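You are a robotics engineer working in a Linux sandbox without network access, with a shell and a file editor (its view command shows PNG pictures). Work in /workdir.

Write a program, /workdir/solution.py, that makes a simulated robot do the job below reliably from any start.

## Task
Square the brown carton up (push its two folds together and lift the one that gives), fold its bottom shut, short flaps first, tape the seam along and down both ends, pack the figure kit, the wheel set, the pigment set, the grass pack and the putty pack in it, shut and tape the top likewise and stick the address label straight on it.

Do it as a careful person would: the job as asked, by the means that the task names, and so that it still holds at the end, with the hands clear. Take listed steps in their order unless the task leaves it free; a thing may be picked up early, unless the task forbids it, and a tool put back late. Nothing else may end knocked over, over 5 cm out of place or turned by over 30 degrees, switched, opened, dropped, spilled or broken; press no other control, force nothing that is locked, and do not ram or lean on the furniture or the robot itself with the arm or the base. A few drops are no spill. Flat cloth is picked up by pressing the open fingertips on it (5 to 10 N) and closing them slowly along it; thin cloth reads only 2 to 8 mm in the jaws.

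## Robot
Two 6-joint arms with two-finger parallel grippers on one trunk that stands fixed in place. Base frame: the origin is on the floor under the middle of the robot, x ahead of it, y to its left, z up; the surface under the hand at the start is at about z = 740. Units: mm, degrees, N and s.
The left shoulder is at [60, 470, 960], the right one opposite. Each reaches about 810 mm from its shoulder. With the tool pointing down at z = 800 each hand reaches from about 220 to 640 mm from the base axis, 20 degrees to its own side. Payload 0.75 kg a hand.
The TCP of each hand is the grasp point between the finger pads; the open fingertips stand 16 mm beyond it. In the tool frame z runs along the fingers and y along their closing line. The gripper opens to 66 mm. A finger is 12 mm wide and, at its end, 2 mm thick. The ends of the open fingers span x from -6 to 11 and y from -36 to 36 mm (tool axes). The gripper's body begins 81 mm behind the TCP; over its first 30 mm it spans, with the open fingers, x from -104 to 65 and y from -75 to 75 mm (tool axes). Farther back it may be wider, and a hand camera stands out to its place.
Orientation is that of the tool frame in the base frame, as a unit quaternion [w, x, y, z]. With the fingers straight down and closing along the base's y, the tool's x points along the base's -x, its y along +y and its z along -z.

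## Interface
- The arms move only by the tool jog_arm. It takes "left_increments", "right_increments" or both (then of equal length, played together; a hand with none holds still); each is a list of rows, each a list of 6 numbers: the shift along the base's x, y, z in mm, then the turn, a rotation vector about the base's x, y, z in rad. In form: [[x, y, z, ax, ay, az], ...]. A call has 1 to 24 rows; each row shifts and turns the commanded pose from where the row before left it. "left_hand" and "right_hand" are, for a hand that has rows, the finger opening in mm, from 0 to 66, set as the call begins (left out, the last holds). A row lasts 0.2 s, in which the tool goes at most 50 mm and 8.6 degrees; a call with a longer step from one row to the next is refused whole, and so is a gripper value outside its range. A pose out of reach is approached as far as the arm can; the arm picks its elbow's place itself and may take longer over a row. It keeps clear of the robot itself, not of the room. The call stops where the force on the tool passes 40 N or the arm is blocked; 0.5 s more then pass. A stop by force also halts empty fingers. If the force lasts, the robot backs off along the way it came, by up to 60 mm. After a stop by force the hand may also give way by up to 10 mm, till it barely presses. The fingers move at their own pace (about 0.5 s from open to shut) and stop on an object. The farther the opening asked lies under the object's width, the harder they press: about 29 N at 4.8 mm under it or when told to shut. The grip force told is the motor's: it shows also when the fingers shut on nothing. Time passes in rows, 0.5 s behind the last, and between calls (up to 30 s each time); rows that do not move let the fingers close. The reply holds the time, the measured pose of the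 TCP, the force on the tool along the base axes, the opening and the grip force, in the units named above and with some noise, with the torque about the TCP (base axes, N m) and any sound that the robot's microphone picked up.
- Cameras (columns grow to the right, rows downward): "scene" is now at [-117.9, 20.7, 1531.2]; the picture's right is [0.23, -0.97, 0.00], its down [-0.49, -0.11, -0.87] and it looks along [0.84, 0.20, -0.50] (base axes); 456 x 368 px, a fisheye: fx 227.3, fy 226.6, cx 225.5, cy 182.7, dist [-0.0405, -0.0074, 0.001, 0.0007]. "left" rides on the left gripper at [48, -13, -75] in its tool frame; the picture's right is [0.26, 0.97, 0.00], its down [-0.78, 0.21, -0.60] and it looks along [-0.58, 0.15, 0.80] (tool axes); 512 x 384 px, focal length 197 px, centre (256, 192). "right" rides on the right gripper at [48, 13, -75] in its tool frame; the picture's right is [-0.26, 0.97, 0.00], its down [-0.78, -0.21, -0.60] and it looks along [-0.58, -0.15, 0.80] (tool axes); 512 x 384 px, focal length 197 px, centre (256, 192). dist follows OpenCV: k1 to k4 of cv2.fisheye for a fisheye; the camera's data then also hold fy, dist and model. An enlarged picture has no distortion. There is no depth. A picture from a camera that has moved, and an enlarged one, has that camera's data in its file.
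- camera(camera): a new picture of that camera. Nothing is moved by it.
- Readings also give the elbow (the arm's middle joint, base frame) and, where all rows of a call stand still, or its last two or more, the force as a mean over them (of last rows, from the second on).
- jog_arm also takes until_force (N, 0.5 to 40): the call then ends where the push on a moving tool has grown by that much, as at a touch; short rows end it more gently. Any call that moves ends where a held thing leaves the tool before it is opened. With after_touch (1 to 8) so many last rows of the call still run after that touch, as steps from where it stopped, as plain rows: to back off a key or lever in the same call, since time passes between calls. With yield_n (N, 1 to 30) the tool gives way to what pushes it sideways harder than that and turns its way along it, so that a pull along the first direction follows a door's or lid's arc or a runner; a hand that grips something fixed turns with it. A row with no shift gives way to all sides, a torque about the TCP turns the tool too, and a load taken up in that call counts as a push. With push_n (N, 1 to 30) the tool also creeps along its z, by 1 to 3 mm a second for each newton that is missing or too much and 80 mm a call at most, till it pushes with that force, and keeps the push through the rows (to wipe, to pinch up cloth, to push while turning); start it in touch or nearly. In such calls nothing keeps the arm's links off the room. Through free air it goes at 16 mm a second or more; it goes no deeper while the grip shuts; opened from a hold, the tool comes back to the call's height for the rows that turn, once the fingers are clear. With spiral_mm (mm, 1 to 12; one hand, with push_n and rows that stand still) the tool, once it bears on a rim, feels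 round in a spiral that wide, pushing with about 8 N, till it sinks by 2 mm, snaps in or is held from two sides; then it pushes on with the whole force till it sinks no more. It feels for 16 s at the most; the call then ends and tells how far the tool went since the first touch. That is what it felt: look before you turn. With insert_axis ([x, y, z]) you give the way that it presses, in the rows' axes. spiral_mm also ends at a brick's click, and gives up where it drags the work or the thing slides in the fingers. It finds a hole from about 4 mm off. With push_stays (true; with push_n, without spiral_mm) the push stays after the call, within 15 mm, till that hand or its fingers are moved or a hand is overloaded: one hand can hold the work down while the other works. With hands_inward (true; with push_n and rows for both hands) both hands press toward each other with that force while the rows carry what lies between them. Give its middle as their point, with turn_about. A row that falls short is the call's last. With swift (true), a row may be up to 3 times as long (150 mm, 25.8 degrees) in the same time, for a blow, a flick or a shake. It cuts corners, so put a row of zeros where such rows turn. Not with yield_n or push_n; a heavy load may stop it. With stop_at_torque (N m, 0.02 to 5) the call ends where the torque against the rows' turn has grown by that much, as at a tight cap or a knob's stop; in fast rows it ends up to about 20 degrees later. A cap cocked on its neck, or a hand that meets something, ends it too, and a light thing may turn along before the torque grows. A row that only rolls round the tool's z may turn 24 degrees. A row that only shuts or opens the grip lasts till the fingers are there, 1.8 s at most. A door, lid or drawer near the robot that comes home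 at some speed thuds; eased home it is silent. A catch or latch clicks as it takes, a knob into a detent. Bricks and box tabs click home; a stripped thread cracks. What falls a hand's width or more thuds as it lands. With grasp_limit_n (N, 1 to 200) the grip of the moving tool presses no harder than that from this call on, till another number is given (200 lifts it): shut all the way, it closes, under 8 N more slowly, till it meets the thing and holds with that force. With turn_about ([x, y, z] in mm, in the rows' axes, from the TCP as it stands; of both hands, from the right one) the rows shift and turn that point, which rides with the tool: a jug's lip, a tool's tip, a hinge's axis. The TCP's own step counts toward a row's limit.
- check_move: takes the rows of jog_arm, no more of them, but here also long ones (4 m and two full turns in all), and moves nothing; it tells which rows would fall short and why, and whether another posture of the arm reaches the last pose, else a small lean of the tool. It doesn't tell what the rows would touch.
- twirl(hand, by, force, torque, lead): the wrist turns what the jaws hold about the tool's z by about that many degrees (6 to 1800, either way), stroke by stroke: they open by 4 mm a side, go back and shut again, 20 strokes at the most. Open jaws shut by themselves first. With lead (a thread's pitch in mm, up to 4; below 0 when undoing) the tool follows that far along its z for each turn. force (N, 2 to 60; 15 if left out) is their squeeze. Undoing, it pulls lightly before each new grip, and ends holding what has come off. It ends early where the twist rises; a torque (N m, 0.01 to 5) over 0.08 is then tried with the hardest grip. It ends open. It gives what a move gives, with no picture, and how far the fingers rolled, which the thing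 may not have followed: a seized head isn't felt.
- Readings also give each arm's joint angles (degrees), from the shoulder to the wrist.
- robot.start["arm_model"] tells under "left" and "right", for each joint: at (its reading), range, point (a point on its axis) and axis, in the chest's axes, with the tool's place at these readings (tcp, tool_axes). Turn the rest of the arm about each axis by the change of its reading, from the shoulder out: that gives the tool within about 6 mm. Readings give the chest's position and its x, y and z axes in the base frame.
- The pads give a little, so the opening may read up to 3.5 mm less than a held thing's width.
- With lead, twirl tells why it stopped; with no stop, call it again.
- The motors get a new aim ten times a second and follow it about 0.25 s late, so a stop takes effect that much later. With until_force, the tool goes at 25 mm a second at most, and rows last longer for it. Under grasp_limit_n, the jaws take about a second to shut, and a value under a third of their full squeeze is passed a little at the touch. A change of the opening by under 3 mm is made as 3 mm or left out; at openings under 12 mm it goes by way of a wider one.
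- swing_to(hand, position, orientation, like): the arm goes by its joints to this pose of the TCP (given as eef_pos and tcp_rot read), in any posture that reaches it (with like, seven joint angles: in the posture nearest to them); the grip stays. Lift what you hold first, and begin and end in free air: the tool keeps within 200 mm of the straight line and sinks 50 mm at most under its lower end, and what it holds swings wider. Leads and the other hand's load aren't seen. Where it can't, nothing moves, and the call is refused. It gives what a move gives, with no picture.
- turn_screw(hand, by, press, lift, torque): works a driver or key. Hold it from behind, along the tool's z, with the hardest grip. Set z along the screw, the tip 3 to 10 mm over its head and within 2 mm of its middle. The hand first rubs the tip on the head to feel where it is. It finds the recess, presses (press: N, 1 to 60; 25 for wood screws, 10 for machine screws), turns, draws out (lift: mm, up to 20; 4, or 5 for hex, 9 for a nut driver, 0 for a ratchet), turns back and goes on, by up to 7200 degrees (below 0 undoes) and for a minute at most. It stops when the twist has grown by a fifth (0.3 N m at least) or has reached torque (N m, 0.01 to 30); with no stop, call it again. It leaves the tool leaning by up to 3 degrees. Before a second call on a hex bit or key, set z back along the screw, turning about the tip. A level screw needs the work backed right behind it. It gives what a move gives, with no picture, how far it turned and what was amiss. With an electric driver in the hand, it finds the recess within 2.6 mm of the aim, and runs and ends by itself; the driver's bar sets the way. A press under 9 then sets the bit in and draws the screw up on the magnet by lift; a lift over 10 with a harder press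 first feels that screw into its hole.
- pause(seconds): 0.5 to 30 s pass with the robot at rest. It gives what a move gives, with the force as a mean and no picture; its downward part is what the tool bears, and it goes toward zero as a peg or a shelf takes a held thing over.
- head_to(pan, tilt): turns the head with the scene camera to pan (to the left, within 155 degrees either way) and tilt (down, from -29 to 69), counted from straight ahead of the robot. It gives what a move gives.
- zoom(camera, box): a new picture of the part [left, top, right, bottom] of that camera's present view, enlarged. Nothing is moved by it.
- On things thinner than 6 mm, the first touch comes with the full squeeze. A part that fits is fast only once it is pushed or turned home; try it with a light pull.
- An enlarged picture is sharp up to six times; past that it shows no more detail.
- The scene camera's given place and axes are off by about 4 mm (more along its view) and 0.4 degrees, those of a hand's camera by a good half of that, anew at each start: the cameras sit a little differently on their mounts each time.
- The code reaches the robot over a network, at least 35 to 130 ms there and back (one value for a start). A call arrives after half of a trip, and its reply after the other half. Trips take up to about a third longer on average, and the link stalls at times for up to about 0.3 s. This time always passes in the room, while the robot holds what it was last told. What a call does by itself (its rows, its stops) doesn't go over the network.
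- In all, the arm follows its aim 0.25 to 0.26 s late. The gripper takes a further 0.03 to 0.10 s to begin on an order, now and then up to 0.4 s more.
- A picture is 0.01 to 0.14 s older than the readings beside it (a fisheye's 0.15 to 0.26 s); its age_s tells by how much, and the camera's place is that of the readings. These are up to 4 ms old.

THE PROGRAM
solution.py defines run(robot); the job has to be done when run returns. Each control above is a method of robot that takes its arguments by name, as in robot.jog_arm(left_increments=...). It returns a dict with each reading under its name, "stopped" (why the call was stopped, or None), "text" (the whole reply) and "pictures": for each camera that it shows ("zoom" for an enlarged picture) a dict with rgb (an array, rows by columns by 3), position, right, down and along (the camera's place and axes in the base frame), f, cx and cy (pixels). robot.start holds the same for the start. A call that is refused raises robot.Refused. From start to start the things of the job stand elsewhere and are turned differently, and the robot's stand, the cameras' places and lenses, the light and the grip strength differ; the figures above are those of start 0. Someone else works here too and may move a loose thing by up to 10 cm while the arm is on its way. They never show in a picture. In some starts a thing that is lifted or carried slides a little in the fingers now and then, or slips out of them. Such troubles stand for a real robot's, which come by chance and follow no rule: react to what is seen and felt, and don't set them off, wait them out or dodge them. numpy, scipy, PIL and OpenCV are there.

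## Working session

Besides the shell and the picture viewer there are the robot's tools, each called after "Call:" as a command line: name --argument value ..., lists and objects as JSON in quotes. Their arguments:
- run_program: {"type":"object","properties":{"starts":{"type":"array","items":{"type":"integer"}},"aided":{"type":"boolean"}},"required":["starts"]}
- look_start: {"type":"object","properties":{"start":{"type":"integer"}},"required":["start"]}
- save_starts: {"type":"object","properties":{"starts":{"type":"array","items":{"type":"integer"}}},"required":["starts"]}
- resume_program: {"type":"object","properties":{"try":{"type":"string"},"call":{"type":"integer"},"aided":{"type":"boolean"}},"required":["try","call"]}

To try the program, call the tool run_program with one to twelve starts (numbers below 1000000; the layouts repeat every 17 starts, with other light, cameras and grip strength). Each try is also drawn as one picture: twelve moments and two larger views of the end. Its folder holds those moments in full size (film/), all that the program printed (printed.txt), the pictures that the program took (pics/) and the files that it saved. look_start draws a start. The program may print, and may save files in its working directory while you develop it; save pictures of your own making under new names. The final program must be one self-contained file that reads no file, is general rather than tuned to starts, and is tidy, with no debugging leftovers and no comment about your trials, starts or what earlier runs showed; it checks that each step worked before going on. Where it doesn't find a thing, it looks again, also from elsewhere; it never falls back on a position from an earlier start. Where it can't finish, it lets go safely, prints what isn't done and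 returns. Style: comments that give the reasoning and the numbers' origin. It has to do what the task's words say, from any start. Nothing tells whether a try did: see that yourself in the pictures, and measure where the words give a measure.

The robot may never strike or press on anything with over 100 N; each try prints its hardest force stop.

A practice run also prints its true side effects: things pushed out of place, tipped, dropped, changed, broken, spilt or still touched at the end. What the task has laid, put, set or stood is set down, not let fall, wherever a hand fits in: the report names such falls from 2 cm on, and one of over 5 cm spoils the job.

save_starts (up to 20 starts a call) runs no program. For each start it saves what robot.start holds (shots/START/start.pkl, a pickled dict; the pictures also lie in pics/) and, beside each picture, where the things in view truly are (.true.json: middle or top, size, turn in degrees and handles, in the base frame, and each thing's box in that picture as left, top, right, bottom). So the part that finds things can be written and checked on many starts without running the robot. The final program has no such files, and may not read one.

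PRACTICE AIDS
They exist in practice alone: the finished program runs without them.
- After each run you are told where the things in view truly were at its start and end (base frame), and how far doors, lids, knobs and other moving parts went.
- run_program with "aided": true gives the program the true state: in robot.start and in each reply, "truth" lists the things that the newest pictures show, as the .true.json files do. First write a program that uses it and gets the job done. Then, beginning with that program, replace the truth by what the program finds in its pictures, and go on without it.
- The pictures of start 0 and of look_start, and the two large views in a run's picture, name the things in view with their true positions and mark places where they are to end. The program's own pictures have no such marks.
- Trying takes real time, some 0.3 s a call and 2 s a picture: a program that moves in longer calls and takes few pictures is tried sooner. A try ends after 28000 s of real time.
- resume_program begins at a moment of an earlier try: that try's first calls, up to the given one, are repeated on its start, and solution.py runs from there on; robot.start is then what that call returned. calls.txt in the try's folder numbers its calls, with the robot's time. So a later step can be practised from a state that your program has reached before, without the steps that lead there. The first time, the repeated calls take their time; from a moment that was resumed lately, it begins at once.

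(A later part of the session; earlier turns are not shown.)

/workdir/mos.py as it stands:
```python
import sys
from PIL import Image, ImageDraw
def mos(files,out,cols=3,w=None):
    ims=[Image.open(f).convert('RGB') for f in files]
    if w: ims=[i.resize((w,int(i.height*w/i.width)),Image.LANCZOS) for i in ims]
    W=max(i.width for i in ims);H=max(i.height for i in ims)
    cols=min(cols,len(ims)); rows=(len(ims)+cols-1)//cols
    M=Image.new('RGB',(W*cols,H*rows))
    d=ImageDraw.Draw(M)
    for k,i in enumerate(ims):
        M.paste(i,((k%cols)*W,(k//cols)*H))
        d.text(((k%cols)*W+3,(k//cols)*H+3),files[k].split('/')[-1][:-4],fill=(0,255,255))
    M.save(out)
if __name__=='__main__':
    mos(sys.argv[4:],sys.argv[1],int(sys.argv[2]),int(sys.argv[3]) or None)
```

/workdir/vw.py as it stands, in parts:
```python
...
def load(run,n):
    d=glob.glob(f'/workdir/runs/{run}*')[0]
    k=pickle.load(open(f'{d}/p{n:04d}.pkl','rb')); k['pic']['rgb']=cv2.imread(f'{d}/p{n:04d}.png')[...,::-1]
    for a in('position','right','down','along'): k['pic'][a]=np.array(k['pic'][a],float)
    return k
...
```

Call:
run_program --starts '[1,2,4,5,7,8]' --aided true

```text
start 1: the program ran to its end; ended at 1123 s after 624 calls; force stops 4, the hardest at 40 N; side effects: none; picture: runs/084_start1/film.png
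truly, at the start (base frame, mm): brown carton middle [296.0, -192.0, 742.0], turned -74.0 degrees; figure kit middle [328.0, 159.0, 753.0], turned 107.0 degrees; brown carton inside top [257.0, -203.0, 819.0], turned -74.0 degrees; wheel set middle [406.0, 25.0, 755.0], turned -173.0 degrees; pigment set middle [435.0, 175.0, 757.0], turned 162.0 degrees; grass pack middle [490.0, 75.0, 752.0], turned -94.0 degrees; putty pack middle [569.0, 68.0, 754.0], turned 56.0 degrees; address label middle [582.0, -83.0, 815.0], turned -117.0 degrees; brown carton left top flap middle [363.0, -137.0, 748.0], turned to 0.0 degrees (shut 90.0, open 0.0); brown carton front top flap middle [376.0, -169.0, 742.0], turned to -0.0 degrees (shut 90.0, open 0.0); brown carton left wall middle [286.0, -159.0, 748.0], turned to 2.0 degrees (shut 90.0, open 0.0); brown carton back top flap middle [418.0, -313.0, 751.0], turned to 0.0 degrees (shut 90.0, open 0.0); brown carton back wall middle [337.0, -336.0, 751.0], turned to 178.0 degrees (shut 90.0, open 0.0); brown carton left bottom flap middle [209.0, -181.0, 748.0], turned to 0.0 degrees (shut 90.0, open 0.0); brown carton front bottom flap middle [215.0, -216.0, 742.0], turned to -0.0 degrees (shut 90.0, open 0.0); brown carton back bottom flap middle [256.0, -360.0, 751.0], turned to 0.0 degrees (shut 90.0, open 0.0)
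truly, at the end (base frame, mm): brown carton middle [238.0, 9.0, 787.0], turned 114.0 degrees; figure kit middle [350.0, -31.0, 760.0], turned -157.0 degrees; brown carton inside top [309.0, 40.0, 748.0], turned 114.0 degrees; wheel set middle [291.0, 126.0, 762.0], turned -160.0 degrees; pigment set middle [329.0, 20.0, 763.0], turned -156.0 degrees; grass pack middle [312.0, 71.0, 758.0], turned 24.0 degrees; putty pack middle [317.0, 60.0, 783.0], turned -156.0 degrees; address label middle [582.0, -83.0, 815.0], turned -117.0 degrees; brown carton right top flap middle [279.0, 108.0, 835.0], turned to 80.9 degrees (shut 90.0, open 0.0); brown carton right wall middle [264.0, 142.0, 787.0], turned to 89.9 degrees (shut 90.0, open 0.0); brown carton back top flap middle [376.0, 70.0, 871.0], turned to 4.6 degrees (shut 90.0, open 0.0); red tape gun middle [387.0, -533.0, 769.0], turned -3.0 degrees; brown carton front top flap middle [241.0, 10.0, 871.0], turned to 4.6 degrees (shut 90.0, open 0.0); brown carton back wall middle [379.0, 71.0, 787.0], turned to 90.1 degrees (shut 90.0, open 0.0); brown carton left top flap middle [339.0, -28.0, 834.0], turned to 82.6 degrees (shut 90.0, open 0.0); brown carton left wall middle [354.0, -62.0, 787.0], turned to 89.9 degrees (shut 90.0, open 0.0)
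truly, parts that move: brown carton left top flap turns from 90 (shut) to 0 (open) degrees: 0 at the start, 0 to 136.5 on the way, 82.6 at the end; brown carton front top flap turns from 90 (shut) to 0 (open) degrees: -0 at the start, -74.4 to 24.7 on the way, 4.6 at the end; brown carton left wall turns from 90 (shut) to 0 (open) degrees: 2 at the start, 2 to 133.9 on the way, 89.9 at the end; brown carton back top flap turns from 90 (shut) to 0 (open) degrees: 0 at the start, -75.9 to 25.7 on the way, 4.6 at the end; brown carton back wall turns from 90 (shut) to 0 (open) degrees: 178 at the start, 46.1 to 178 on the way, 90.1 at the end; brown carton left bottom flap turns from 90 (shut) to 0 (open) degrees: 0 at the start, 0 to 138.1 on the way, 89.7 at the end; brown carton front bottom flap turns from 90 (shut) to 0 (open) degrees: -0 at the start, -0 to 90.3 on the way, 90 at the end; brown carton back bottom flap turns from 90 (shut) to 0 (open) degrees: 0 at the start, 0 to 90.3 on the way, 90 at the end

start 2: the program ran to its end; ended at 1438 s after 753 calls; force stops 0; side effects: none; picture: runs/084_start2/film.png
truly, at the start (base frame, mm): brown carton middle [418.0, -118.0, 742.0], turned -89.0 degrees; figure kit middle [249.0, 28.0, 753.0], turned -97.0 degrees; brown carton inside top [379.0, -119.0, 818.0], turned -89.0 degrees; wheel set middle [261.0, 178.0, 755.0], turned 179.0 degrees; pigment set middle [478.0, 79.0, 757.0], turned -35.0 degrees; grass pack middle [377.0, 104.0, 752.0], turned -131.0 degrees; putty pack middle [573.0, 128.0, 754.0], turned -58.0 degrees; address label middle [575.0, -58.0, 815.0], turned -94.0 degrees; brown carton back bottom flap middle [336.0, -269.0, 751.0], turned to 0.0 degrees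 (shut 90.0, open 0.0); brown carton back wall middle [420.0, -268.0, 751.0], turned to 178.0 degrees (shut 90.0, open 0.0); brown carton front bottom flap middle [335.0, -119.0, 742.0], turned to 0.0 degrees (shut 90.0, open 0.0); brown carton left bottom flap middle [338.0, -84.0, 748.0], turned to 0.0 degrees (shut 90.0, open 0.0); brown carton left wall middle [418.0, -83.0, 748.0], turned to 2.0 degrees (shut 90.0, open 0.0); brown carton back top flap middle [504.0, -267.0, 751.0], turned to 0.0 degrees (shut 90.0, open 0.0); brown carton front top flap middle [502.0, -117.0, 742.0], turned to 0.0 degrees (shut 90.0, open 0.0); brown carton left top flap middle [498.0, -82.0, 748.0], turned to 0.0 degrees (shut 90.0, open 0.0)
truly, at the end (base frame, mm): brown carton middle [418.0, 206.0, 787.0], turned -91.0 degrees; figure kit middle [323.0, 290.0, 760.0], turned 179.0 degrees; brown carton inside top [341.0, 207.0, 748.0], turned -91.0 degrees; wheel set middle [319.0, 119.0, 762.0], turned 180.0 degrees; pigment set middle [320.0, 232.0, 763.0], turned -177.0 degrees; grass pack middle [321.0, 178.0, 758.0], turned 179.0 degrees; putty pack middle [320.0, 193.0, 782.0], turned 180.0 degrees; address label middle [306.0, 203.0, 835.0], turned -2.0 degrees; brown carton left top flap middle [342.0, 281.0, 829.0], turned to 89.9 degrees (shut 90.0, open 0.0); brown carton back top flap middle [303.0, 207.0, 833.0], turned to 90.2 degrees (shut 90.0, open 0.0); brown carton left wall middle [342.0, 319.0, 787.0], turned to 89.8 degrees (shut 90.0, open 0.0); brown carton front top flap middle [380.0, 207.0, 833.0], turned to 90.2 degrees (shut 90.0, open 0.0); brown carton back wall middle [264.0, 208.0, 787.0], turned to 90.2 degrees (shut 90.0, open 0.0);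 brown carton right top flap middle [340.0, 133.0, 829.0], turned to 89.9 degrees (shut 90.0, open 0.0); brown carton left bottom flap middle [342.0, 281.0, 745.0], turned to 89.7 degrees (shut 90.0, open 0.0); brown carton back bottom flap middle [303.0, 207.0, 742.0], turned to 90.0 degrees (shut 90.0, open 0.0)
truly, parts that move: brown carton back bottom flap turns from 90 (shut) to 0 (open) degrees: 0 at the start, 0 to 90.3 on the way, 90 at the end; brown carton back wall turns from 90 (shut) to 0 (open) degrees: 178 at the start, 46.8 to 178 on the way, 90.2 at the end; brown carton front bottom flap turns from 90 (shut) to 0 (open) degrees: 0 at the start, 0 to 90.3 on the way, 90 at the end; brown carton left bottom flap turns from 90 (shut) to 0 (open) degrees: 0 at the start, 0 to 137.1 on the way, 89.7 at the end; brown carton left wall turns from 90 (shut) to 0 (open) degrees: 2 at the start, 2 to 117.3 on the way, 89.8 at the end; brown carton back top flap turns from 90 (shut) to 0 (open) degrees: 0 at the start, -77.7 to 90.3 on the way, 90.2 at the end; brown carton front top flap turns from 90 (shut) to 0 (open) degrees: 0 at the start, -73.6 to 90.3 on the way, 90.2 at the end; brown carton left top flap turns from 90 (shut) to 0 (open) degrees: 0 at the start, 0 to 136.4 on the way, 89.9 at the end

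start 4: the program ran to its end; ended at 1154 s after 647 calls; force stops 0; side effects: none; picture: runs/084_start4/film.png
truly, at the start (base frame, mm): brown carton middle [365.0, -115.0, 742.0], turned -90.0 degrees; figure kit middle [270.0, 82.0, 753.0], turned -90.0 degrees; brown carton inside top [325.0, -115.0, 818.0], turned -90.0 degrees; wheel set middle [349.0, 150.0, 755.0], turned -156.0 degrees; pigment set middle [540.0, -181.0, 757.0], turned 63.0 degrees; grass pack middle [538.0, 175.0, 752.0], turned -6.0 degrees; putty pack middle [584.0, 51.0, 754.0], turned 12.0 degrees; address label middle [580.0, -60.0, 815.0], turned -90.0 degrees; brown carton left wall middle [365.0, -80.0, 748.0], turned to 2.0 degrees (shut 90.0, open 0.0); brown carton left bottom flap middle [285.0, -80.0, 748.0], turned to 0.0 degrees (shut 90.0, open 0.0); brown carton left top flap middle [445.0, -80.0, 748.0], turned to 0.0 degrees (shut 90.0, open 0.0); brown carton back wall middle [365.0, -265.0, 751.0], turned to 178.0 degrees (shut 90.0, open 0.0); brown carton front bottom flap middle [281.0, -115.0, 742.0], turned to 0.0 degrees (shut 90.0, open 0.0); brown carton back bottom flap middle [281.0, -265.0, 751.0], turned to 0.0 degrees (shut 90.0, open 0.0); brown carton back top flap middle [449.0, -265.0, 751.0], turned to 0.0 degrees (shut 90.0, open 0.0); brown carton front top flap middle [449.0, -115.0, 742.0], turned to 0.0 degrees (shut 90.0, open 0.0)
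truly, at the end (base frame, mm): brown carton middle [260.0, 23.0, 787.0], turned 93.0 degrees; figure kit middle [357.0, -51.0, 760.0], turned 2.0 degrees; brown carton inside top [337.0, 27.0, 748.0], turned 93.0 degrees; wheel set middle [350.0, 116.0, 762.0], turned -177.0 degrees; grass pack middle [351.0, 58.0, 758.0], turned 2.0 degrees; putty pack middle [351.0, 45.0, 783.0], turned 4.0 degrees; address label middle [580.0, -60.0, 815.0], turned -90.0 degrees; red tape gun middle [323.0, -443.0, 789.0], turned -3.0 degrees; brown carton right top flap middle [333.0, 101.0, 831.0], turned to 87.2 degrees (shut 90.0, open 0.0); brown carton left wall middle [343.0, -85.0, 787.0], turned to 89.9 degrees (shut 90.0, open 0.0); brown carton left top flap middle [341.0, -46.0, 831.0], turned to 87.2 degrees (shut 90.0, open 0.0); brown carton front top flap middle [291.0, 25.0, 856.0], turned to 52.9 degrees (shut 90.0, open 0.0); brown carton back top flap middle [383.0, 29.0, 856.0], turned to 53.1 degrees (shut 90.0, open 0.0); brown carton left bottom flap middle [341.0, -46.0, 745.0], turned to 89.7 degrees (shut 90.0, open 0.0); brown carton back wall middle [414.0, 31.0, 787.0], turned to 90.1 degrees (shut 90.0, open 0.0); brown carton front bottom flap middle [298.0, 25.0, 742.0], turned to 90.0 degrees (shut 90.0, open 0.0)
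truly, parts that move: brown carton left wall turns from 90 (shut) to 0 (open) degrees: 2 at the start, 2 to 133 on the way, 89.9 at the end; brown carton left bottom flap turns from 90 (shut) to 0 (open) degrees: 0 at the start, 0 to 137 on the way, 89.7 at the end; brown carton left top flap turns from 90 (shut) to 0 (open) degrees: 0 at the start, -0.3 to 136.4 on the way, 87.2 at the end; brown carton back wall turns from 90 (shut) to 0 (open) degrees: 178 at the start, 47 to 178 on the way, 90.1 at the end; brown carton front bottom flap turns from 90 (shut) to 0 (open) degrees: 0 at the start, -0.1 to 90.3 on the way, 90 at the end; brown carton back bottom flap turns from 90 (shut) to 0 (open) degrees: 0 at the start, -0.6 to 90.3 on the way, 90 at the end; brown carton back top flap turns from 90 (shut) to 0 (open) degrees: 0 at the start, -74.3 to 90.3 on the way, 53.1 at the end; brown carton front top flap turns from 90 (shut) to 0 (open) degrees: 0 at the start, -75.1 to 90.1 on the way, 52.9 at the end

start 5: the program ran to its end; ended at 1384 s after 753 calls; force stops 0; side effects: none; picture: runs/084_start5/film.png
truly, at the start (base frame, mm): figure kit middle [243.0, 82.0, 753.0], turned -88.0 degrees; brown carton inside top [384.0, -158.0, 818.0], turned -96.0 degrees; wheel set middle [349.0, 39.0, 755.0], turned 19.0 degrees; pigment set middle [449.0, 112.0, 757.0], turned -2.0 degrees; grass pack middle [279.0, 173.0, 752.0], turned 157.0 degrees; putty pack middle [630.0, 172.0, 754.0], turned 123.0 degrees; address label middle [595.0, 38.0, 815.0], turned -86.0 degrees; brown carton back bottom flap middle [325.0, -302.0, 751.0], turned to 0.0 degrees (shut 90.0, open 0.0); brown carton front bottom flap middle [340.0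, -153.0, 742.0], turned to 0.0 degrees (shut 90.0, open 0.0); brown carton left bottom flap middle [347.0, -119.0, 748.0], turned to 0.0 degrees (shut 90.0, open 0.0); brown carton back wall middle [408.0, -311.0, 751.0], turned to 178.0 degrees (shut 90.0, open 0.0); brown carton left wall middle [427.0, -127.0, 748.0], turned to 2.0 degrees (shut 90.0, open 0.0); brown carton back top flap middle [491.0, -319.0, 751.0], turned to 0.0 degrees (shut 90.0, open 0.0); brown carton front top flap middle [506.0, -170.0, 742.0], turned to 0.0 degrees (shut 90.0, open 0.0); brown carton left top flap middle [506.0, -135.0, 748.0], turned to 0.0 degrees (shut 90.0, open 0.0); red tape gun middle [404.0, -499.0, 769.0], turned 7.0 degrees
truly, at the end (base frame, mm): brown carton middle [427.0, 202.0, 787.0], turned -92.0 degrees; address label middle [309.0, 199.0, 835.0], turned -3.0 degrees; brown carton left top flap middle [353.0, 278.0, 829.0], turned to 89.9 degrees (shut 90.0, open 0.0); brown carton back top flap middle [312.0, 205.0, 833.0], turned to 90.2 degrees (shut 90.0, open 0.0); brown carton left wall middle [354.0, 316.0, 787.0], turned to 89.9 degrees (shut 90.0, open 0.0); brown carton front top flap middle [389.0, 203.0, 833.0], turned to 90.1 degrees (shut 90.0, open 0.0); brown carton back wall middle [273.0, 207.0, 787.0], turned to 90.1 degrees (shut 90.0, open 0.0); brown carton right top flap middle [348.0, 131.0, 829.0], turned to 89.9 degrees (shut 90.0, open 0.0); brown carton back bottom flap middle [312.0, 205.0, 742.0], turned to 90.0 degrees (shut 90.0, open 0.0); red tape gun middle [381.0, -510.0, 769.0], turned 4.0 degrees; brown carton right wall middle [346.0, 92.0, 787.0], turned to 89.9 degrees (shut 90.0, open 0.0)
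truly, parts that move: brown carton back bottom flap turns from 90 (shut) to 0 (open) degrees: 0 at the start, 0 to 90.3 on the way, 90 at the end; brown carton front bottom flap turns from 90 (shut) to 0 (open) degrees: 0 at the start, 0 to 90.3 on the way, 90 at the end; brown carton left bottom flap turns from 90 (shut) to 0 (open) degrees: 0 at the start, 0 to 137.4 on the way, 89.7 at the end; brown carton back wall turns from 90 (shut) to 0 (open) degrees: 178 at the start, 47.7 to 178 on the way, 90.1 at the end; brown carton left wall turns from 90 (shut) to 0 (open) degrees: 2 at the start, 2 to 117.3 on the way, 89.9 at the end; brown carton back top flap turns from 90 (shut) to 0 (open) degrees: 0 at the start, -78.3 to 90.3 on the way, 90.2 at the end; brown carton front top flap turns from 90 (shut) to 0 (open) degrees: 0 at the start, -75.1 to 90.3 on the way, 90.1 at the end; brown carton left top flap turns from 90 (shut) to 0 (open) degrees: 0 at the start, 0 to 136.4 on the way, 89.9 at the end

start 7: the program ran to its end; ended at 1426 s after 786 calls; force stops 0; side effects: none; picture: runs/084_start7/film.png
truly, at the start (base frame, mm): brown carton middle [379.0, -136.0, 742.0], turned -80.0 degrees; figure kit middle [262.0, 137.0, 753.0], turned -68.0 degrees; brown carton inside top [340.0, -143.0, 818.0], turned -80.0 degrees; wheel set middle [359.0, 90.0, 755.0], turned 102.0 degrees; pigment set middle [469.0, 47.0, 757.0], turned 175.0 degrees; grass pack middle [362.0, 203.0, 752.0], turned -21.0 degrees; putty pack middle [450.0, 240.0, 754.0], turned -107.0 degrees; address label middle [578.0, -18.0, 815.0], turned -94.0 degrees; brown carton left bottom flap middle [294.0, -115.0, 748.0], turned to 0.0 degrees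 (shut 90.0, open 0.0); brown carton left wall middle [373.0, -101.0, 748.0], turned to 2.0 degrees (shut 90.0, open 0.0); brown carton front bottom flap middle [296.0, -150.0, 742.0], turned to 0.0 degrees (shut 90.0, open 0.0); brown carton left top flap middle [452.0, -88.0, 748.0], turned to 0.0 degrees (shut 90.0, open 0.0); label feeder middle [604.0, -20.0, 777.0], turned -94.0 degrees; brown carton back bottom flap middle [321.0, -298.0, 751.0], turned to 0.0 degrees (shut 90.0, open 0.0); brown carton front top flap middle [461.0, -122.0, 742.0], turned to 0.0 degrees (shut 90.0, open 0.0); brown carton back wall middle [404.0, -284.0, 751.0], turned to 178.0 degrees (shut 90.0, open 0.0)
truly, at the end (base frame, mm): brown carton middle [424.0, 204.0, 787.0], turned -91.0 degrees; figure kit middle [335.0, 287.0, 760.0], turned 0.0 degrees; brown carton inside top [347.0, 206.0, 748.0], turned -91.0 degrees; wheel set middle [328.0, 118.0, 762.0], turned -1.0 degrees; pigment set middle [329.0, 233.0, 763.0], turned 1.0 degrees; grass pack middle [333.0, 178.0, 758.0], turned 180.0 degrees; putty pack middle [331.0, 195.0, 782.0], turned 179.0 degrees; address label middle [308.0, 203.0, 835.0], turned -1.0 degrees; brown carton left top flap middle [348.0, 280.0, 829.0], turned to 89.9 degrees (shut 90.0, open 0.0); brown carton back top flap middle [308.0, 207.0, 833.0], turned to 90.2 degrees (shut 90.0, open 0.0); brown carton left wall middle [349.0, 318.0, 787.0], turned to 89.9 degrees (shut 90.0, open 0.0); brown carton front top flap middle [386.0, 205.0, 833.0], turned to 90.1 degrees (shut 90.0, open 0.0); brown carton back wall middle [270.0, 207.0, 787.0], turned to 90.1 degrees (shut 90.0, open 0.0); brown carton right top flap middle [345.0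, 132.0, 829.0], turned to 89.9 degrees (shut 90.0, open 0.0); red tape gun middle [381.0, -472.0, 769.0], turned -11.0 degrees; brown carton back bottom flap middle [308.0, 207.0, 742.0], turned to 90.0 degrees (shut 90.0, open 0.0)
truly, parts that move: brown carton left bottom flap turns from 90 (shut) to 0 (open) degrees: 0 at the start, 0 to 137.2 on the way, 89.7 at the end; brown carton left wall turns from 90 (shut) to 0 (open) degrees: 2 at the start, 2 to 116.6 on the way, 89.9 at the end; brown carton front bottom flap turns from 90 (shut) to 0 (open) degrees: 0 at the start, 0 to 90.3 on the way, 90 at the end; brown carton left top flap turns from 90 (shut) to 0 (open) degrees: 0 at the start, 0 to 136.4 on the way, 89.9 at the end; brown carton back bottom flap turns from 90 (shut) to 0 (open) degrees: 0 at the start, 0 to 90.3 on the way, 90 at the end; brown carton front top flap turns from 90 (shut) to 0 (open) degrees: 0 at the start, -72 to 90.2 on the way, 90.1 at the end; brown carton back wall turns from 90 (shut) to 0 (open) degrees: 178 at the start, 47.8 to 178 on the way, 90.1 at the end; brown carton back top flap turns from 90 (shut) to 0 (open) degrees: 0 at the start, -70.6 to 90.3 on the way, 90.2 at the end

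start 8: the program ran to its end; ended at 1582 s after 829 calls; force stops 0; side effects: none; picture: runs/084_start8/film.png
truly, at the start (base frame, mm): brown carton middle [359.0, -152.0, 742.0], turned -78.0 degrees; figure kit middle [263.0, 89.0, 753.0], turned -102.0 degrees; brown carton inside top [320.0, -160.0, 818.0], turned -78.0 degrees; wheel set middle [348.0, 100.0, 755.0], turned -104.0 degrees; pigment set middle [450.0, 100.0, 757.0], turned 179.0 degrees; grass pack middle [556.0, 164.0, 752.0], turned 123.0 degrees; putty pack middle [514.0, 17.0, 754.0], turned 167.0 degrees; address label middle [627.0, -41.0, 815.0], turned -91.0 degrees; brown carton left bottom flap middle [273.0, -134.0, 748.0], turned to 0.0 degrees (shut 90.0, open 0.0); brown carton left wall middle [352.0, -117.0, 748.0], turned to 2.0 degrees (shut 90.0, open 0.0); brown carton front bottom flap middle [277.0, -169.0, 742.0], turned to 0.0 degrees (shut 90.0, open 0.0); brown carton back bottom flap middle [308.0, -316.0, 751.0], turned to 0.0 degrees (shut 90.0, open 0.0); brown carton left top flap middle [430.0, -100.0, 748.0], turned to 0.0 degrees (shut 90.0, open 0.0); brown carton back wall middle [390.0, -298.0, 751.0], turned to 178.0 degrees (shut 90.0, open 0.0); brown carton front top flap middle [441.0, -134.0, 742.0], turned to 0.0 degrees (shut 90.0, open 0.0); brown carton back top flap middle [472.0, -281.0, 751.0], turned to 0.0 degrees (shut 90.0, open 0.0)
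truly, at the end (base frame, mm): brown carton middle [424.0, 202.0, 787.0], turned -91.0 degrees; figure kit middle [334.0, 286.0, 760.0], turned 179.0 degrees; brown carton inside top [347.0, 204.0, 748.0], turned -91.0 degrees; wheel set middle [331.0, 117.0, 762.0], turned 0.0 degrees; pigment set middle [333.0, 233.0, 763.0], turned -1.0 degrees; grass pack middle [332.0, 178.0, 758.0], turned -1.0 degrees; putty pack middle [332.0, 191.0, 783.0], turned -2.0 degrees; address label middle [308.0, 198.0, 835.0], turned -3.0 degrees; brown carton left top flap middle [349.0, 278.0, 829.0], turned to 89.9 degrees (shut 90.0, open 0.0); brown carton back top flap middle [309.0, 205.0, 833.0], turned to 90.2 degrees (shut 90.0, open 0.0); brown carton left wall middle [350.0, 316.0, 787.0], turned to 89.8 degrees (shut 90.0, open 0.0); brown carton front top flap middle [386.0, 203.0, 833.0], turned to 90.1 degrees (shut 90.0, open 0.0); brown carton back wall middle [270.0, 206.0, 787.0], turned to 90.2 degrees (shut 90.0, open 0.0); brown carton right top flap middle [345.0, 130.0, 829.0], turned to 89.9 degrees (shut 90.0, open 0.0); brown carton left bottom flap middle [349.0, 278.0, 745.0], turned to 89.7 degrees (shut 90.0, open 0.0); brown carton back bottom flap middle [309.0, 205.0, 742.0], turned to 90.0 degrees (shut 90.0, open 0.0)
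truly, parts that move: brown carton left bottom flap turns from 90 (shut) to 0 (open) degrees: 0 at the start, 0 to 137.4 on the way, 89.7 at the end; brown carton left wall turns from 90 (shut) to 0 (open) degrees: 2 at the start, 2 to 131.9 on the way, 89.8 at the end; brown carton front bottom flap turns from 90 (shut) to 0 (open) degrees: 0 at the start, 0 to 90.3 on the way, 90 at the end; brown carton back bottom flap turns from 90 (shut) to 0 (open) degrees: 0 at the start, 0 to 90.3 on the way, 90 at the end; brown carton left top flap turns from 90 (shut) to 0 (open) degrees: 0 at the start, -0.1 to 136.3 on the way, 89.9 at the end; brown carton back wall turns from 90 (shut) to 0 (open) degrees: 178 at the start, 48.1 to 178 on the way, 90.2 at the end; brown carton front top flap turns from 90 (shut) to 0 (open) degrees: 0 at the start, -74.2 to 90.3 on the way, 90.1 at the end; brown carton back top flap turns from 90 (shut) to 0 (open) degrees: 0 at the start, -71.5 to 90.3 on the way, 90.2 at the end
```

```bash
cd /workdir && N=200 W=230 ./G 084 'TROUBLE|>> [^h]|thud|CK s19|CK fail' | head -80
```

```text
== 084_start1
141 >> left hand out of reach, approached as far as the arm can: row 7 (row 7: the arm would meet the robot's body; short by 3.0 mm and 0.0 degrees)
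141 TROUBLE square_up an arm was stopped (out of reach) ['drag_flat:657', 'follow:349', 'move:1284', 'move:342']
152 >> left hand out of reach, approached as far as the arm can: row 7 (row 7: the arm would meet the robot's body; short by 4.0 mm and 0.0 degrees)
152 TROUBLE square_up an arm was stopped (out of reach) ['drag_flat:657', 'follow:349', 'move:1284', 'move:342']
163 >> left hand out of reach, approached as far as the arm can: row 9 (row 9: the arm would meet the robot's body; short by 4.0 mm and 0.0 degrees)
163 TROUBLE square_up an arm was stopped (out of reach) ['drag_flat:657', 'follow:349', 'move:1284', 'move:342']
581 >> stopped in row 9 (right hand): the force on the tool passed its limit at 40 N (the readings are from after the stop); the commanded pose is now the measured one
581 TROUBLE fold_long an arm was stopped (stopped in row 9 (right hand): the force on the tool passed its limit at 40 N (the readings are from after the stop); the commanded pose is now the measured one) ['follow:349', 'move:1284'
594 >> stopped in row 7 (right hand): the force on the tool passed its limit at 40 N (the readings are from after the stop); the commanded pose is now the measured one
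594 TROUBLE fold_long an arm was stopped (stopped in row 7 (right hand): the force on the tool passed its limit at 40 N (the readings are from after the stop); the commanded pose is now the measured one) ['follow:349', 'move:1284'
607 >> stopped in row 5 (right hand): the force on the tool passed its limit at 40 N (the readings are from after the stop); the commanded pose is now the measured one
607 TROUBLE fold_long an arm was stopped (stopped in row 5 (right hand): the force on the tool passed its limit at 40 N (the readings are from after the stop); the commanded pose is now the measured one) ['follow:349', 'move:1284'
620 >> stopped in row 4 (right hand): the force on the tool passed its limit at 40 N (the readings are from after the stop); the commanded pose is now the measured one
620 TROUBLE fold_long an arm was stopped (stopped in row 4 (right hand): the force on the tool passed its limit at 40 N (the readings are from after the stop); the commanded pose is now the measured one) ['follow:349', 'move:1284'
624 TROUBLE s13_fold_long fold_long isn't done ['<lambda>:1449', 'see_through:1236']
624 CK fail t=1123
== 084_start2
753 CK s19_stick_label t=1438
== 084_start4
182 TROUBLE square_up a fingertip has lost its fold ['raise_sleeve:704']
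603 >> stopped in row 17 (right hand): the held thing left the tool; the commanded pose is now the measured one
603 TROUBLE tape_right_half an arm was stopped (stopped in row 17 (right hand): the held thing left the tool; the commanded pose is now the measured one) ['take_gun:1017', 'move:1284', 'move:342']
617 TROUBLE tape_right_half the tape gun isn't in the fingers ['take_gun:1015', 'check_gun:999']
630 >> right hand out of reach, approached as far as the arm can: row 4 (row 4: the arm would meet the robot's body; short by 5.0 mm and 0.0 degrees)
630 TROUBLE tape_right_half an arm was stopped (out of reach) ['take_gun:1013', 'move:1284', 'move:342']
643 >> right hand out of reach, approached as far as the arm can: row 4 (row 4: the arm would meet the robot's body; short by 6.0 mm and 0.0 degrees)
643 TROUBLE tape_right_half an arm was stopped (out of reach) ['take_gun:1013', 'move:1284', 'move:342']
647 TROUBLE s14_tape_right_half tape_right_half isn't done ['<lambda>:1449', 'see_through:1236']
647 CK fail t=1154
== 084_start5
753 CK s19_stick_label t=1384
== 084_start7
105 >> stopped in row 6 (left hand): the held thing left the tool; the commanded pose is now the measured one
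105 TROUBLE clear_packs an arm was stopped (stopped in row 6 (left hand): the held thing left the tool; the commanded pose is now the measured one) ['set_aside:605', 'swing:361', 'move:1284', 'move:342']
462 >> heard: thud | stopped in row 1 (left hand): the held thing left the tool; the commanded pose is now the measured one
462 TROUBLE pack_next an arm was stopped (stopped in row 1 (left hand): the held thing left the tool; the commanded pose is now the measured one) ['swing:361', 'move:1284', 'move:342']
786 CK s19_stick_label t=1426
== 084_start8
67 >> stopped in row 4 (left hand): the held thing left the tool; the commanded pose is now the measured one
67 TROUBLE clear_packs an arm was stopped (stopped in row 4 (left hand): the held thing left the tool; the commanded pose is now the measured one) ['set_aside:597', 'pick_pack:575', 'move:1284', 'move:342']
99 TROUBLE clear_packs the pigment set has been moved ['set_aside:597', 'pick_pack:569', 'confirm:129']
200 TROUBLE square_up a fingertip has lost its fold ['raise_sleeve:704']
230 TROUBLE square_up a fingertip has lost its fold ['raise_sleeve:704']
829 CK s19_stick_label t=1582
```

```bash
cd /workdir && sed -n '/^59[0-9] /,$p' runs/084_start4/log.txt | cut -c1-170 | head -30; echo; sed -n '/^55[0-9] /,/^60[0-9] /p' runs/084_start1/log.txt | cut -c1-230 | head -30; python3 - <<'E'
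import sys,glob; sys.path.insert(0,'/workdir')
from mos import mos
import pickle
def f(run,pat,lo,hi):
    return [x[:-3]+'png' for x in sorted(glob.glob(f'/workdir/runs/{run}/p*.pkl')) if lo<=int(x[-8:-4])<=hi and pat in ' '.join(pickle.load(open(x,'rb'))['tag'])]
a=f('084_start4','find_gun',590,650); b=f('084_start1','',555,600); print([x[-8:-4] for x in a],[x[-8:-4] for x in b])
mos([a[0],a[2],a[4],a[-1]]+b[-8:][:8],'/workdir/v/a.png',4,330)
E
```

```text
593 box [336.6  27. ] 3.0 90 [87.2, 87.2] [52.9, 53.1]
593 CK s13_fold_long t=1089
594 box [336.6  27. ] 3.0 90 [87.2, 87.2] [52.9, 53.1]
596 gun lies [402.0, -485.0, 769.0] -13.0 0
602 r grip 0 -> 21.7
603    >> stopped in row 17 (right hand): the held thing left the tool; the commanded pose is now the measured one
603 TROUBLE tape_right_half an arm was stopped (stopped in row 17 (right hand): the held thing left the tool; the commanded pose is now the measured one) ['take_gun:1017'
603 CK trouble603 t=1102
604 l grip 12.0 -> 12.2
605 r grip 12.0 -> 12.2
609 box [336.6  27. ] 3.0 90 [87.2, 87.2] [52.9, 53.1]
611 gun lies [324.0, -442.0, 789.0] -6.0 90
617 r grip 0 -> 0.0
617 TROUBLE tape_right_half the tape gun isn't in the fingers ['take_gun:1015', 'check_gun:999']
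617 CK trouble617 t=1119
618 l grip 24.2 -> 23.9
619 r grip 12.0 -> 11.8
623 box [336.6  27. ] 3.0 90 [87.2, 87.2] [52.9, 53.1]
625 gun lies [323.0, -443.0, 789.0] -3.0 90
630    >> right hand out of reach, approached as far as the arm can: row 4 (row 4: the arm would meet the robot's body; short by 5.0 mm and 0.0 degrees)
630 TROUBLE tape_right_half an arm was stopped (out of reach) ['take_gun:1013', 'move:1284', 'move:342']
630 CK trouble630 t=1133
631 l grip 35.9 -> 36.1
632 r grip 62.2 -> 61.9
636 box [336.6  27. ] 3.0 90 [87.2, 87.2] [52.9, 53.1]
638 gun lies [323.0, -443.0, 789.0] -3.0 90
643    >> right hand out of reach, approached as far as the arm can: row 4 (row 4: the arm would meet the robot's body; short by 6.0 mm and 0.0 degrees)
643 TROUBLE tape_right_half an arm was stopped (out of reach) ['take_gun:1013', 'move:1284', 'move:342']
643 CK trouble643 t=1148
644 l grip 48.1 -> 47.9

551   set putty pack [ 1.6 -0.6  0.5] 1 0 29.6 [2.4 0.8 1.9]
552 l grip 37 -> 37.2
557 box [321.7  21.3] 1.0 90 [0.0, 1.3] [-41.9, -42.7]
558 CK s11_pack_next t=981
559 box [321.7  21.3] 1.0 90 [0.0, 1.3] [-41.9, -42.7]
564    75 l [ 2.7 53.7 16.1] [ 2.5  1.9 -1.6] [-4.  9.  5.] r [  1.7 -51.6  17.2] [ 1.6  0.5 -0.3] [ -6. -11.   6.]
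565 Q  [245.0, 20.0, 787.0] 91.0 90 bt=-43 ft=-42 lB=90 lt=77 lw=90 rB=90 rt=78
566    134 l [  1.6  84.5 -20. ] [ 1.5  2.1 -2. ] [ 2. -6.  7.] r [  1.1 -82.1 -19. ] [ 1.   0.5 -0.9] [2. 6. 8.]
567 Q  [245.0, 20.0, 787.0] 91.0 90 fB=90 lB=90 lt=136 lw=90 rB=90 rt=133
573 box [321.7  21.3] 1.0 90 [82.6, 80.9] [-41.9, -42.7]
573 CK s12_fold_short t=1034
574 box [321.7  21.3] 1.0 90 [82.6, 80.9] [-41.9, -42.7]
579    45 l [60.1  6.6 52.7] [21.8  7.4  5.2] [23. -9.  4.] r [-66.   13.7  48.3] [-30.1  12.8   2.6] [-16. -12.  10.]
580 Q  [236.0, 15.0, 787.0] 97.0 90 bB=90 bt=20 fB=90 ft=22 lt=83 rt=82
581    >> stopped in row 9 (right hand): the force on the tool passed its limit at 40 N (the readings are from after the stop); the commanded pose is now the measured one
581 TROUBLE fold_long an arm was stopped (stopped in row 9 (right hand): the force on the tool passed its limit at 40 N (the readings are from after the stop); the commanded pose is now the measured one) ['follow:349', 'move:1284'
581 CK trouble581 t=1049
582 l grip 12.0 -> 11.6
583 r grip 12.0 -> 11.8
587 box [313.   30.7] 8.0 90 [82.6, 80.9] [4.6, 4.6]
592    45 l [64.9  6.8 55. ] [25.5 10.9  7.6] [22. -5.  6.] r [-59.2  12.9  48. ] [-24.7   9.3   2.3] [-17. -14.   9.]
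593 Q  [235.0, 18.0, 787.0] 102.0 90 bB=90 bt=22 fB=90 ft=21 lt=82 rt=82
594    >> stopped in row 7 (right hand): the force on the tool passed its limit at 40 N (the readings are from after the stop); the commanded pose is now the measured one
594 TROUBLE fold_long an arm was stopped (stopped in row 7 (right hand): the force on the tool passed its limit at 40 N (the readings are from after the stop); the commanded pose is now the measured one) ['follow:349', 'move:1284'
594 CK trouble594 t=1071
595 l grip 12.0 -> 11.6
596 r grip 12.0 -> 11.6
600 box [310.4  34.6] 14.0 90 [82.6, 80.9] [4.6, 4.6]
['0596', '0600', '0611', '0615', '0625', '0629', '0638', '0642'] ['0557', '0558', '0559', '0563', '0565', '0567', '0573', '0574', '0578', '0580', '0587', '0591', '0593', '0600']
```

View /workdir/v/a.png

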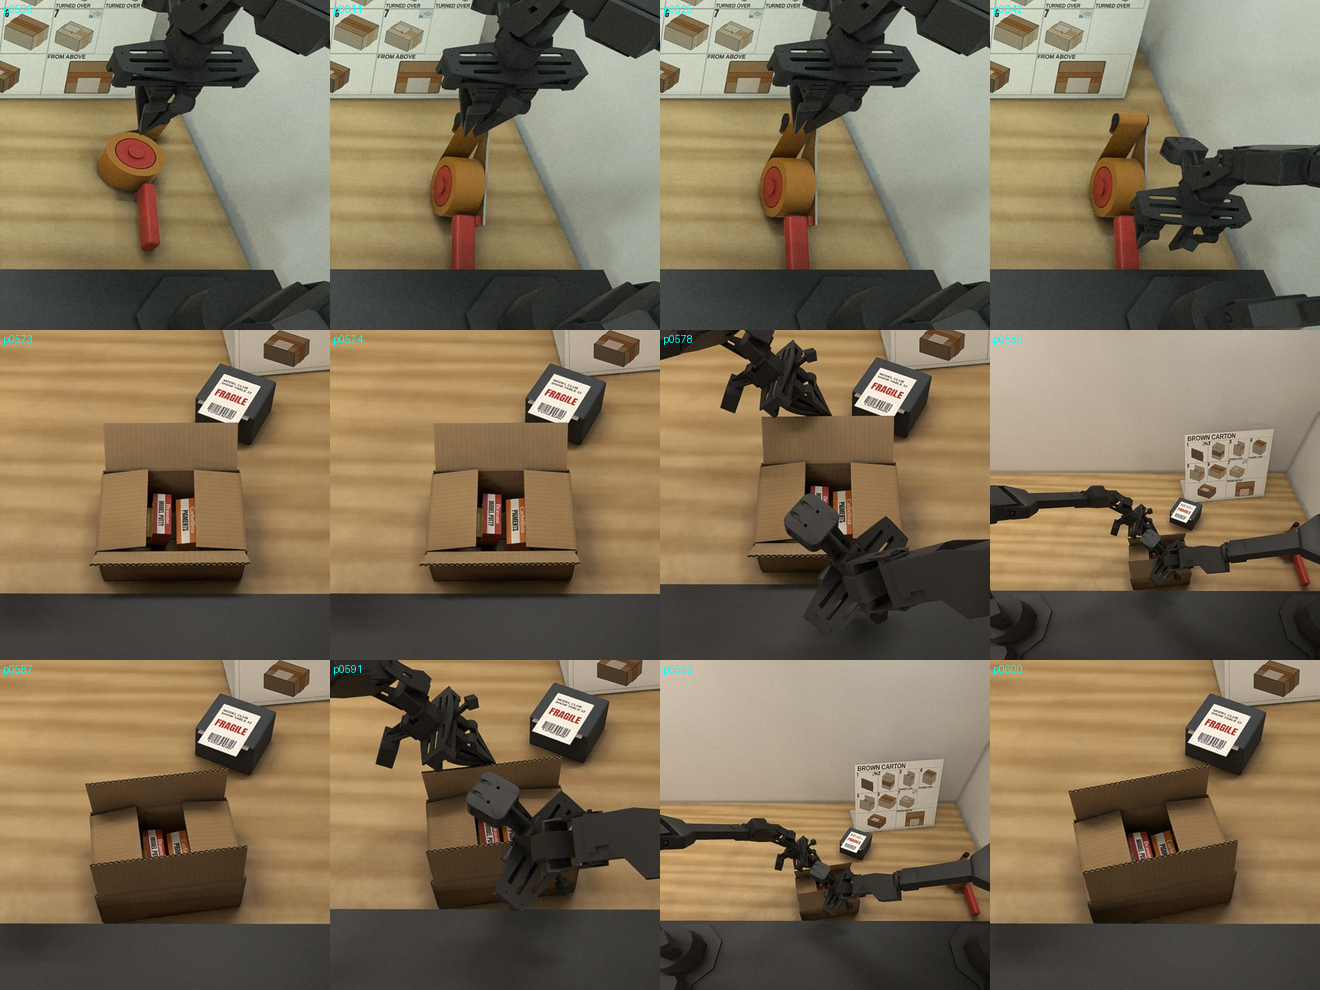

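```bash
cd /workdir
for d in runs/083_* runs/084_*; do echo -n "$d: "; grep -B1 -E 'CK s(03|12|04|13|10)' $d/log.txt | grep box | sed -E 's/.* 90 //' | tr '\n' ' '; grep -B1 'CK s01' $d/log.txt | head -1 | sed -E 's/.*\] //'; done
python3 - <<'E'
import sys,glob; sys.path.insert(0,'/workdir')
from mos import mos
import pickle
def f(run,pat):
    return [x[:-3]+'png' for x in sorted(glob.glob(f'/workdir/runs/{run}/p*.pkl')) if pat in ' '.join(pickle.load(open(x,'rb'))['tag'])]
L=[f(r,'find_sleeve')[0] for r in('083_start0','083_start3','084_start1','084_start2')]+f('084_start8','find_sleeve')[1:]
print([x[-8:-4] for x in L])
mos(L[:16],'/workdir/v/a.png',4,340)
E
```

```text
runs/083_start0: [83.2, 83.3] [0.0, 0.0] [87.3, 87.3] [53.2, 53.1] [-0.0, 1.0] [-42.0, -42.9] [82.6, 82.5] [-42.0, -42.8] [87.3, 87.3] [53.1, 53.1] -91.0 0 89.1
runs/083_start3: [82.7, 83.2] [0.0, 0.0] [87.4, 87.4] [53.2, 53.1] [0.0, 1.5] [-41.6, -41.0] [82.6, 81.9] [-41.5, -41.0] [87.3, 87.3] [53.1, 53.1] -90.0 0 90.0
runs/084_start1: [83.7, 84.0] [0.1, 0.0] [87.3, 87.3] [53.2, 53.2] [0.0, 1.4] [-42.0, -42.8] [82.6, 80.9] [-41.9, -42.7] -92.0 0 90.7
runs/084_start2: [83.0, 83.2] [0.0, 0.0] [87.4, 87.4] [53.2, 53.1] [0.0, 1.5] [-41.5, -44.0] [82.6, 82.9] [-41.5, -43.9] [87.3, 87.3] [53.1, 53.1] -92.0 0 90.4
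runs/084_start4: [82.9, 83.3] [0.0, -0.6] [87.2, 87.2] [53.2, 53.2] [-0.3, 0.1] [-42.4, -41.8] [82.5, 82.7] [-42.3, -41.7] [87.2, 87.2] [52.9, 53.1] -90.0 0 90.0
runs/084_start5: [83.2, 82.9] [0.1, 0.0] [87.3, 87.3] [53.2, 53.1] [0.0, 1.2] [-42.3, -44.2] [82.6, 83.1] [-42.3, -44.2] [87.2, 87.2] [53.2, 53.1] -91.0 0 89.1
runs/084_start7: [83.1, 82.7] [0.0, 0.0] [87.2, 87.2] [53.1, 53.1] [0.0, 0.9] [-40.5, -39.5] [82.6, 82.5] [-40.4, -39.4] [87.2, 87.2] [52.6, 53.1] -91.0 0 88.5
runs/084_start8: [83.2, 83.2] [0.2, 0.5] [87.4, 87.4] [53.2, 53.1] [-0.1, 1.5] [-41.9, -40.1] [82.5, 82.3] [-41.8, -40.1] [87.2, 87.3] [52.1, 53.1] -91.0 0 88.3
['0149', '0135', '0136', '0138', '0169', '0176', '0180', '0187', '0191', '0206', '0210', '0217', '0221', '0236', '0240', '0263', '0264', '0268']
```

View /workdir/v/a.png

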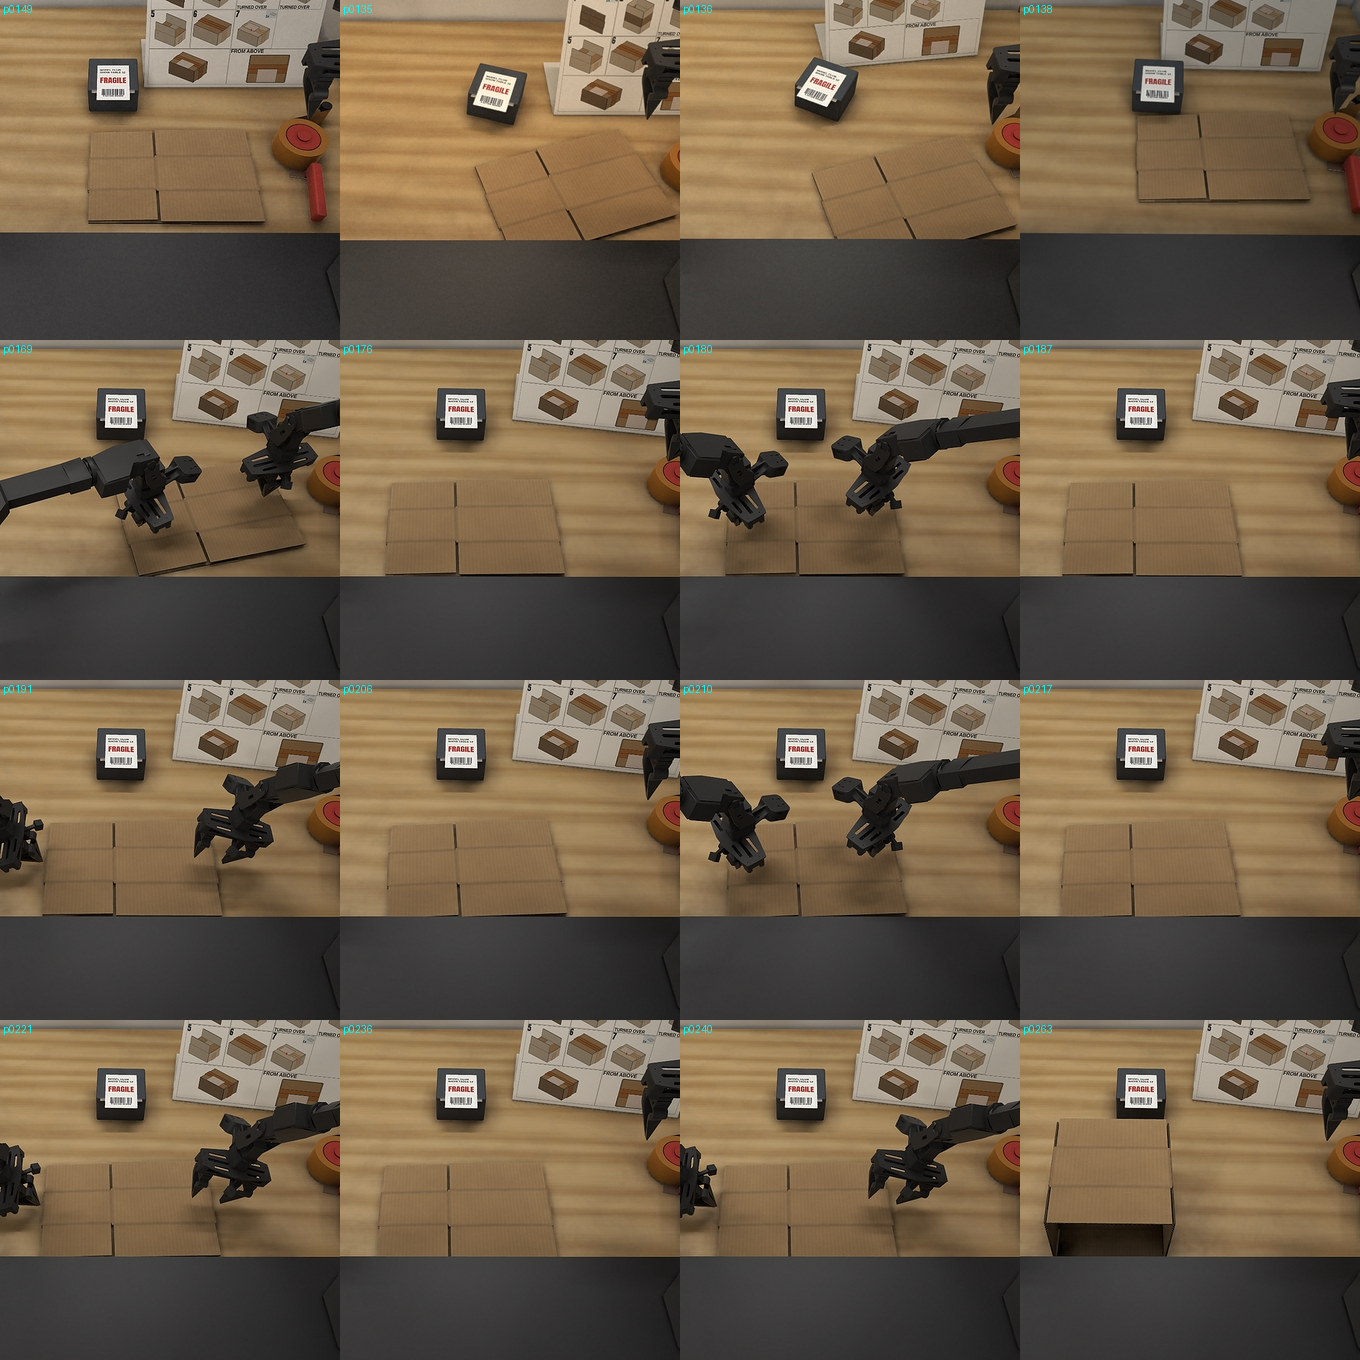

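```bash
cd /workdir && cat > pk.py <<'E'
import sys,glob,pickle,re; sys.path.insert(0,'/workdir')
from mos import mos
def pics(run,pat,lo=0,hi=9999):
    return [x[:-3]+'png' for x in sorted(glob.glob(f'/workdir/runs/{run}/p*.pkl')) if lo<=int(x[-8:-4])<=hi and re.search(pat,' '.join(pickle.load(open(x,'rb'))['tag']))]
E
python3 - <<'E'
from pk import *
L=pics('084_start2','find_box')
print([(x[-8:-4],pickle.load(open(x[:-3]+'pkl','rb'))['tag'][-4]) for x in L][:70])
mos([L[i] for i in(0,1,2,4,6,7,8,9,12,14,23,25,27,29,-4,-2)],'/workdir/v/a.png',4,340)
E
```

```text
[('0206', 'fold_short'), ('0210', 'fold_short'), ('0220', 'fold_short'), ('0221', 'fold_long'), ('0225', 'fold_long'), ('0235', 'fold_long'), ('0236', 'tape_right_half'), ('0248', 'lay_strip'), ('0253', 'lay_strip'), ('0259', 'lay_strip'), ('0288', 'tape_right_half'), ('0295', 'turn_across'), ('0299', 'slide'), ('0308', 'turn_across'), ('0309', 'turn_along'), ('0313', 'slide'), ('0322', 'turn_along'), ('0323', 'tape_right_half'), ('0335', 'lay_strip'), ('0340', 'lay_strip'), ('0369', 'tape_right_half'), ('0376', 'turn_over'), ('0380', '<lambda>'), ('0396', 'splay'), ('0399', 'splay'), ('0408', 'splay'), ('0409', 'pack_next'), ('0425', 'pack_next'), ('0434', 'pack_next'), ('0450', 'pack_next'), ('0459', 'pack_next'), ('0475', 'pack_next'), ('0484', 'pack_next'), ('0500', 'pack_next'), ('0509', 'pack_next'), ('0525', 'pack_next'), ('0534', 'pack_next'), ('0536', 'fold_short'), ('0540', 'fold_short'), ('0550', 'fold_short'), ('0551', 'fold_long'), ('0555', 'fold_long'), ('0565', 'fold_long'), ('0566', 'tape_right_half'), ('0578', 'lay_strip'), ('0583', 'lay_strip'), ('0589', 'lay_strip'), ('0618', 'tape_right_half'), ('0625', 'turn_across'), ('0629', 'slide'), ('0638', 'turn_across'), ('0639', 'turn_along'), ('0643',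 'slide'), ('0652', 'turn_along'), ('0653', 'tape_right_half'), ('0665', 'lay_strip'), ('0670', 'lay_strip'), ('0699', 'tape_right_half'), ('0706', 'make_room'), ('0715', 'make_room'), ('0716', 'stick_label'), ('0731', 'stick_label'), ('0752', 'stick_label')]
```

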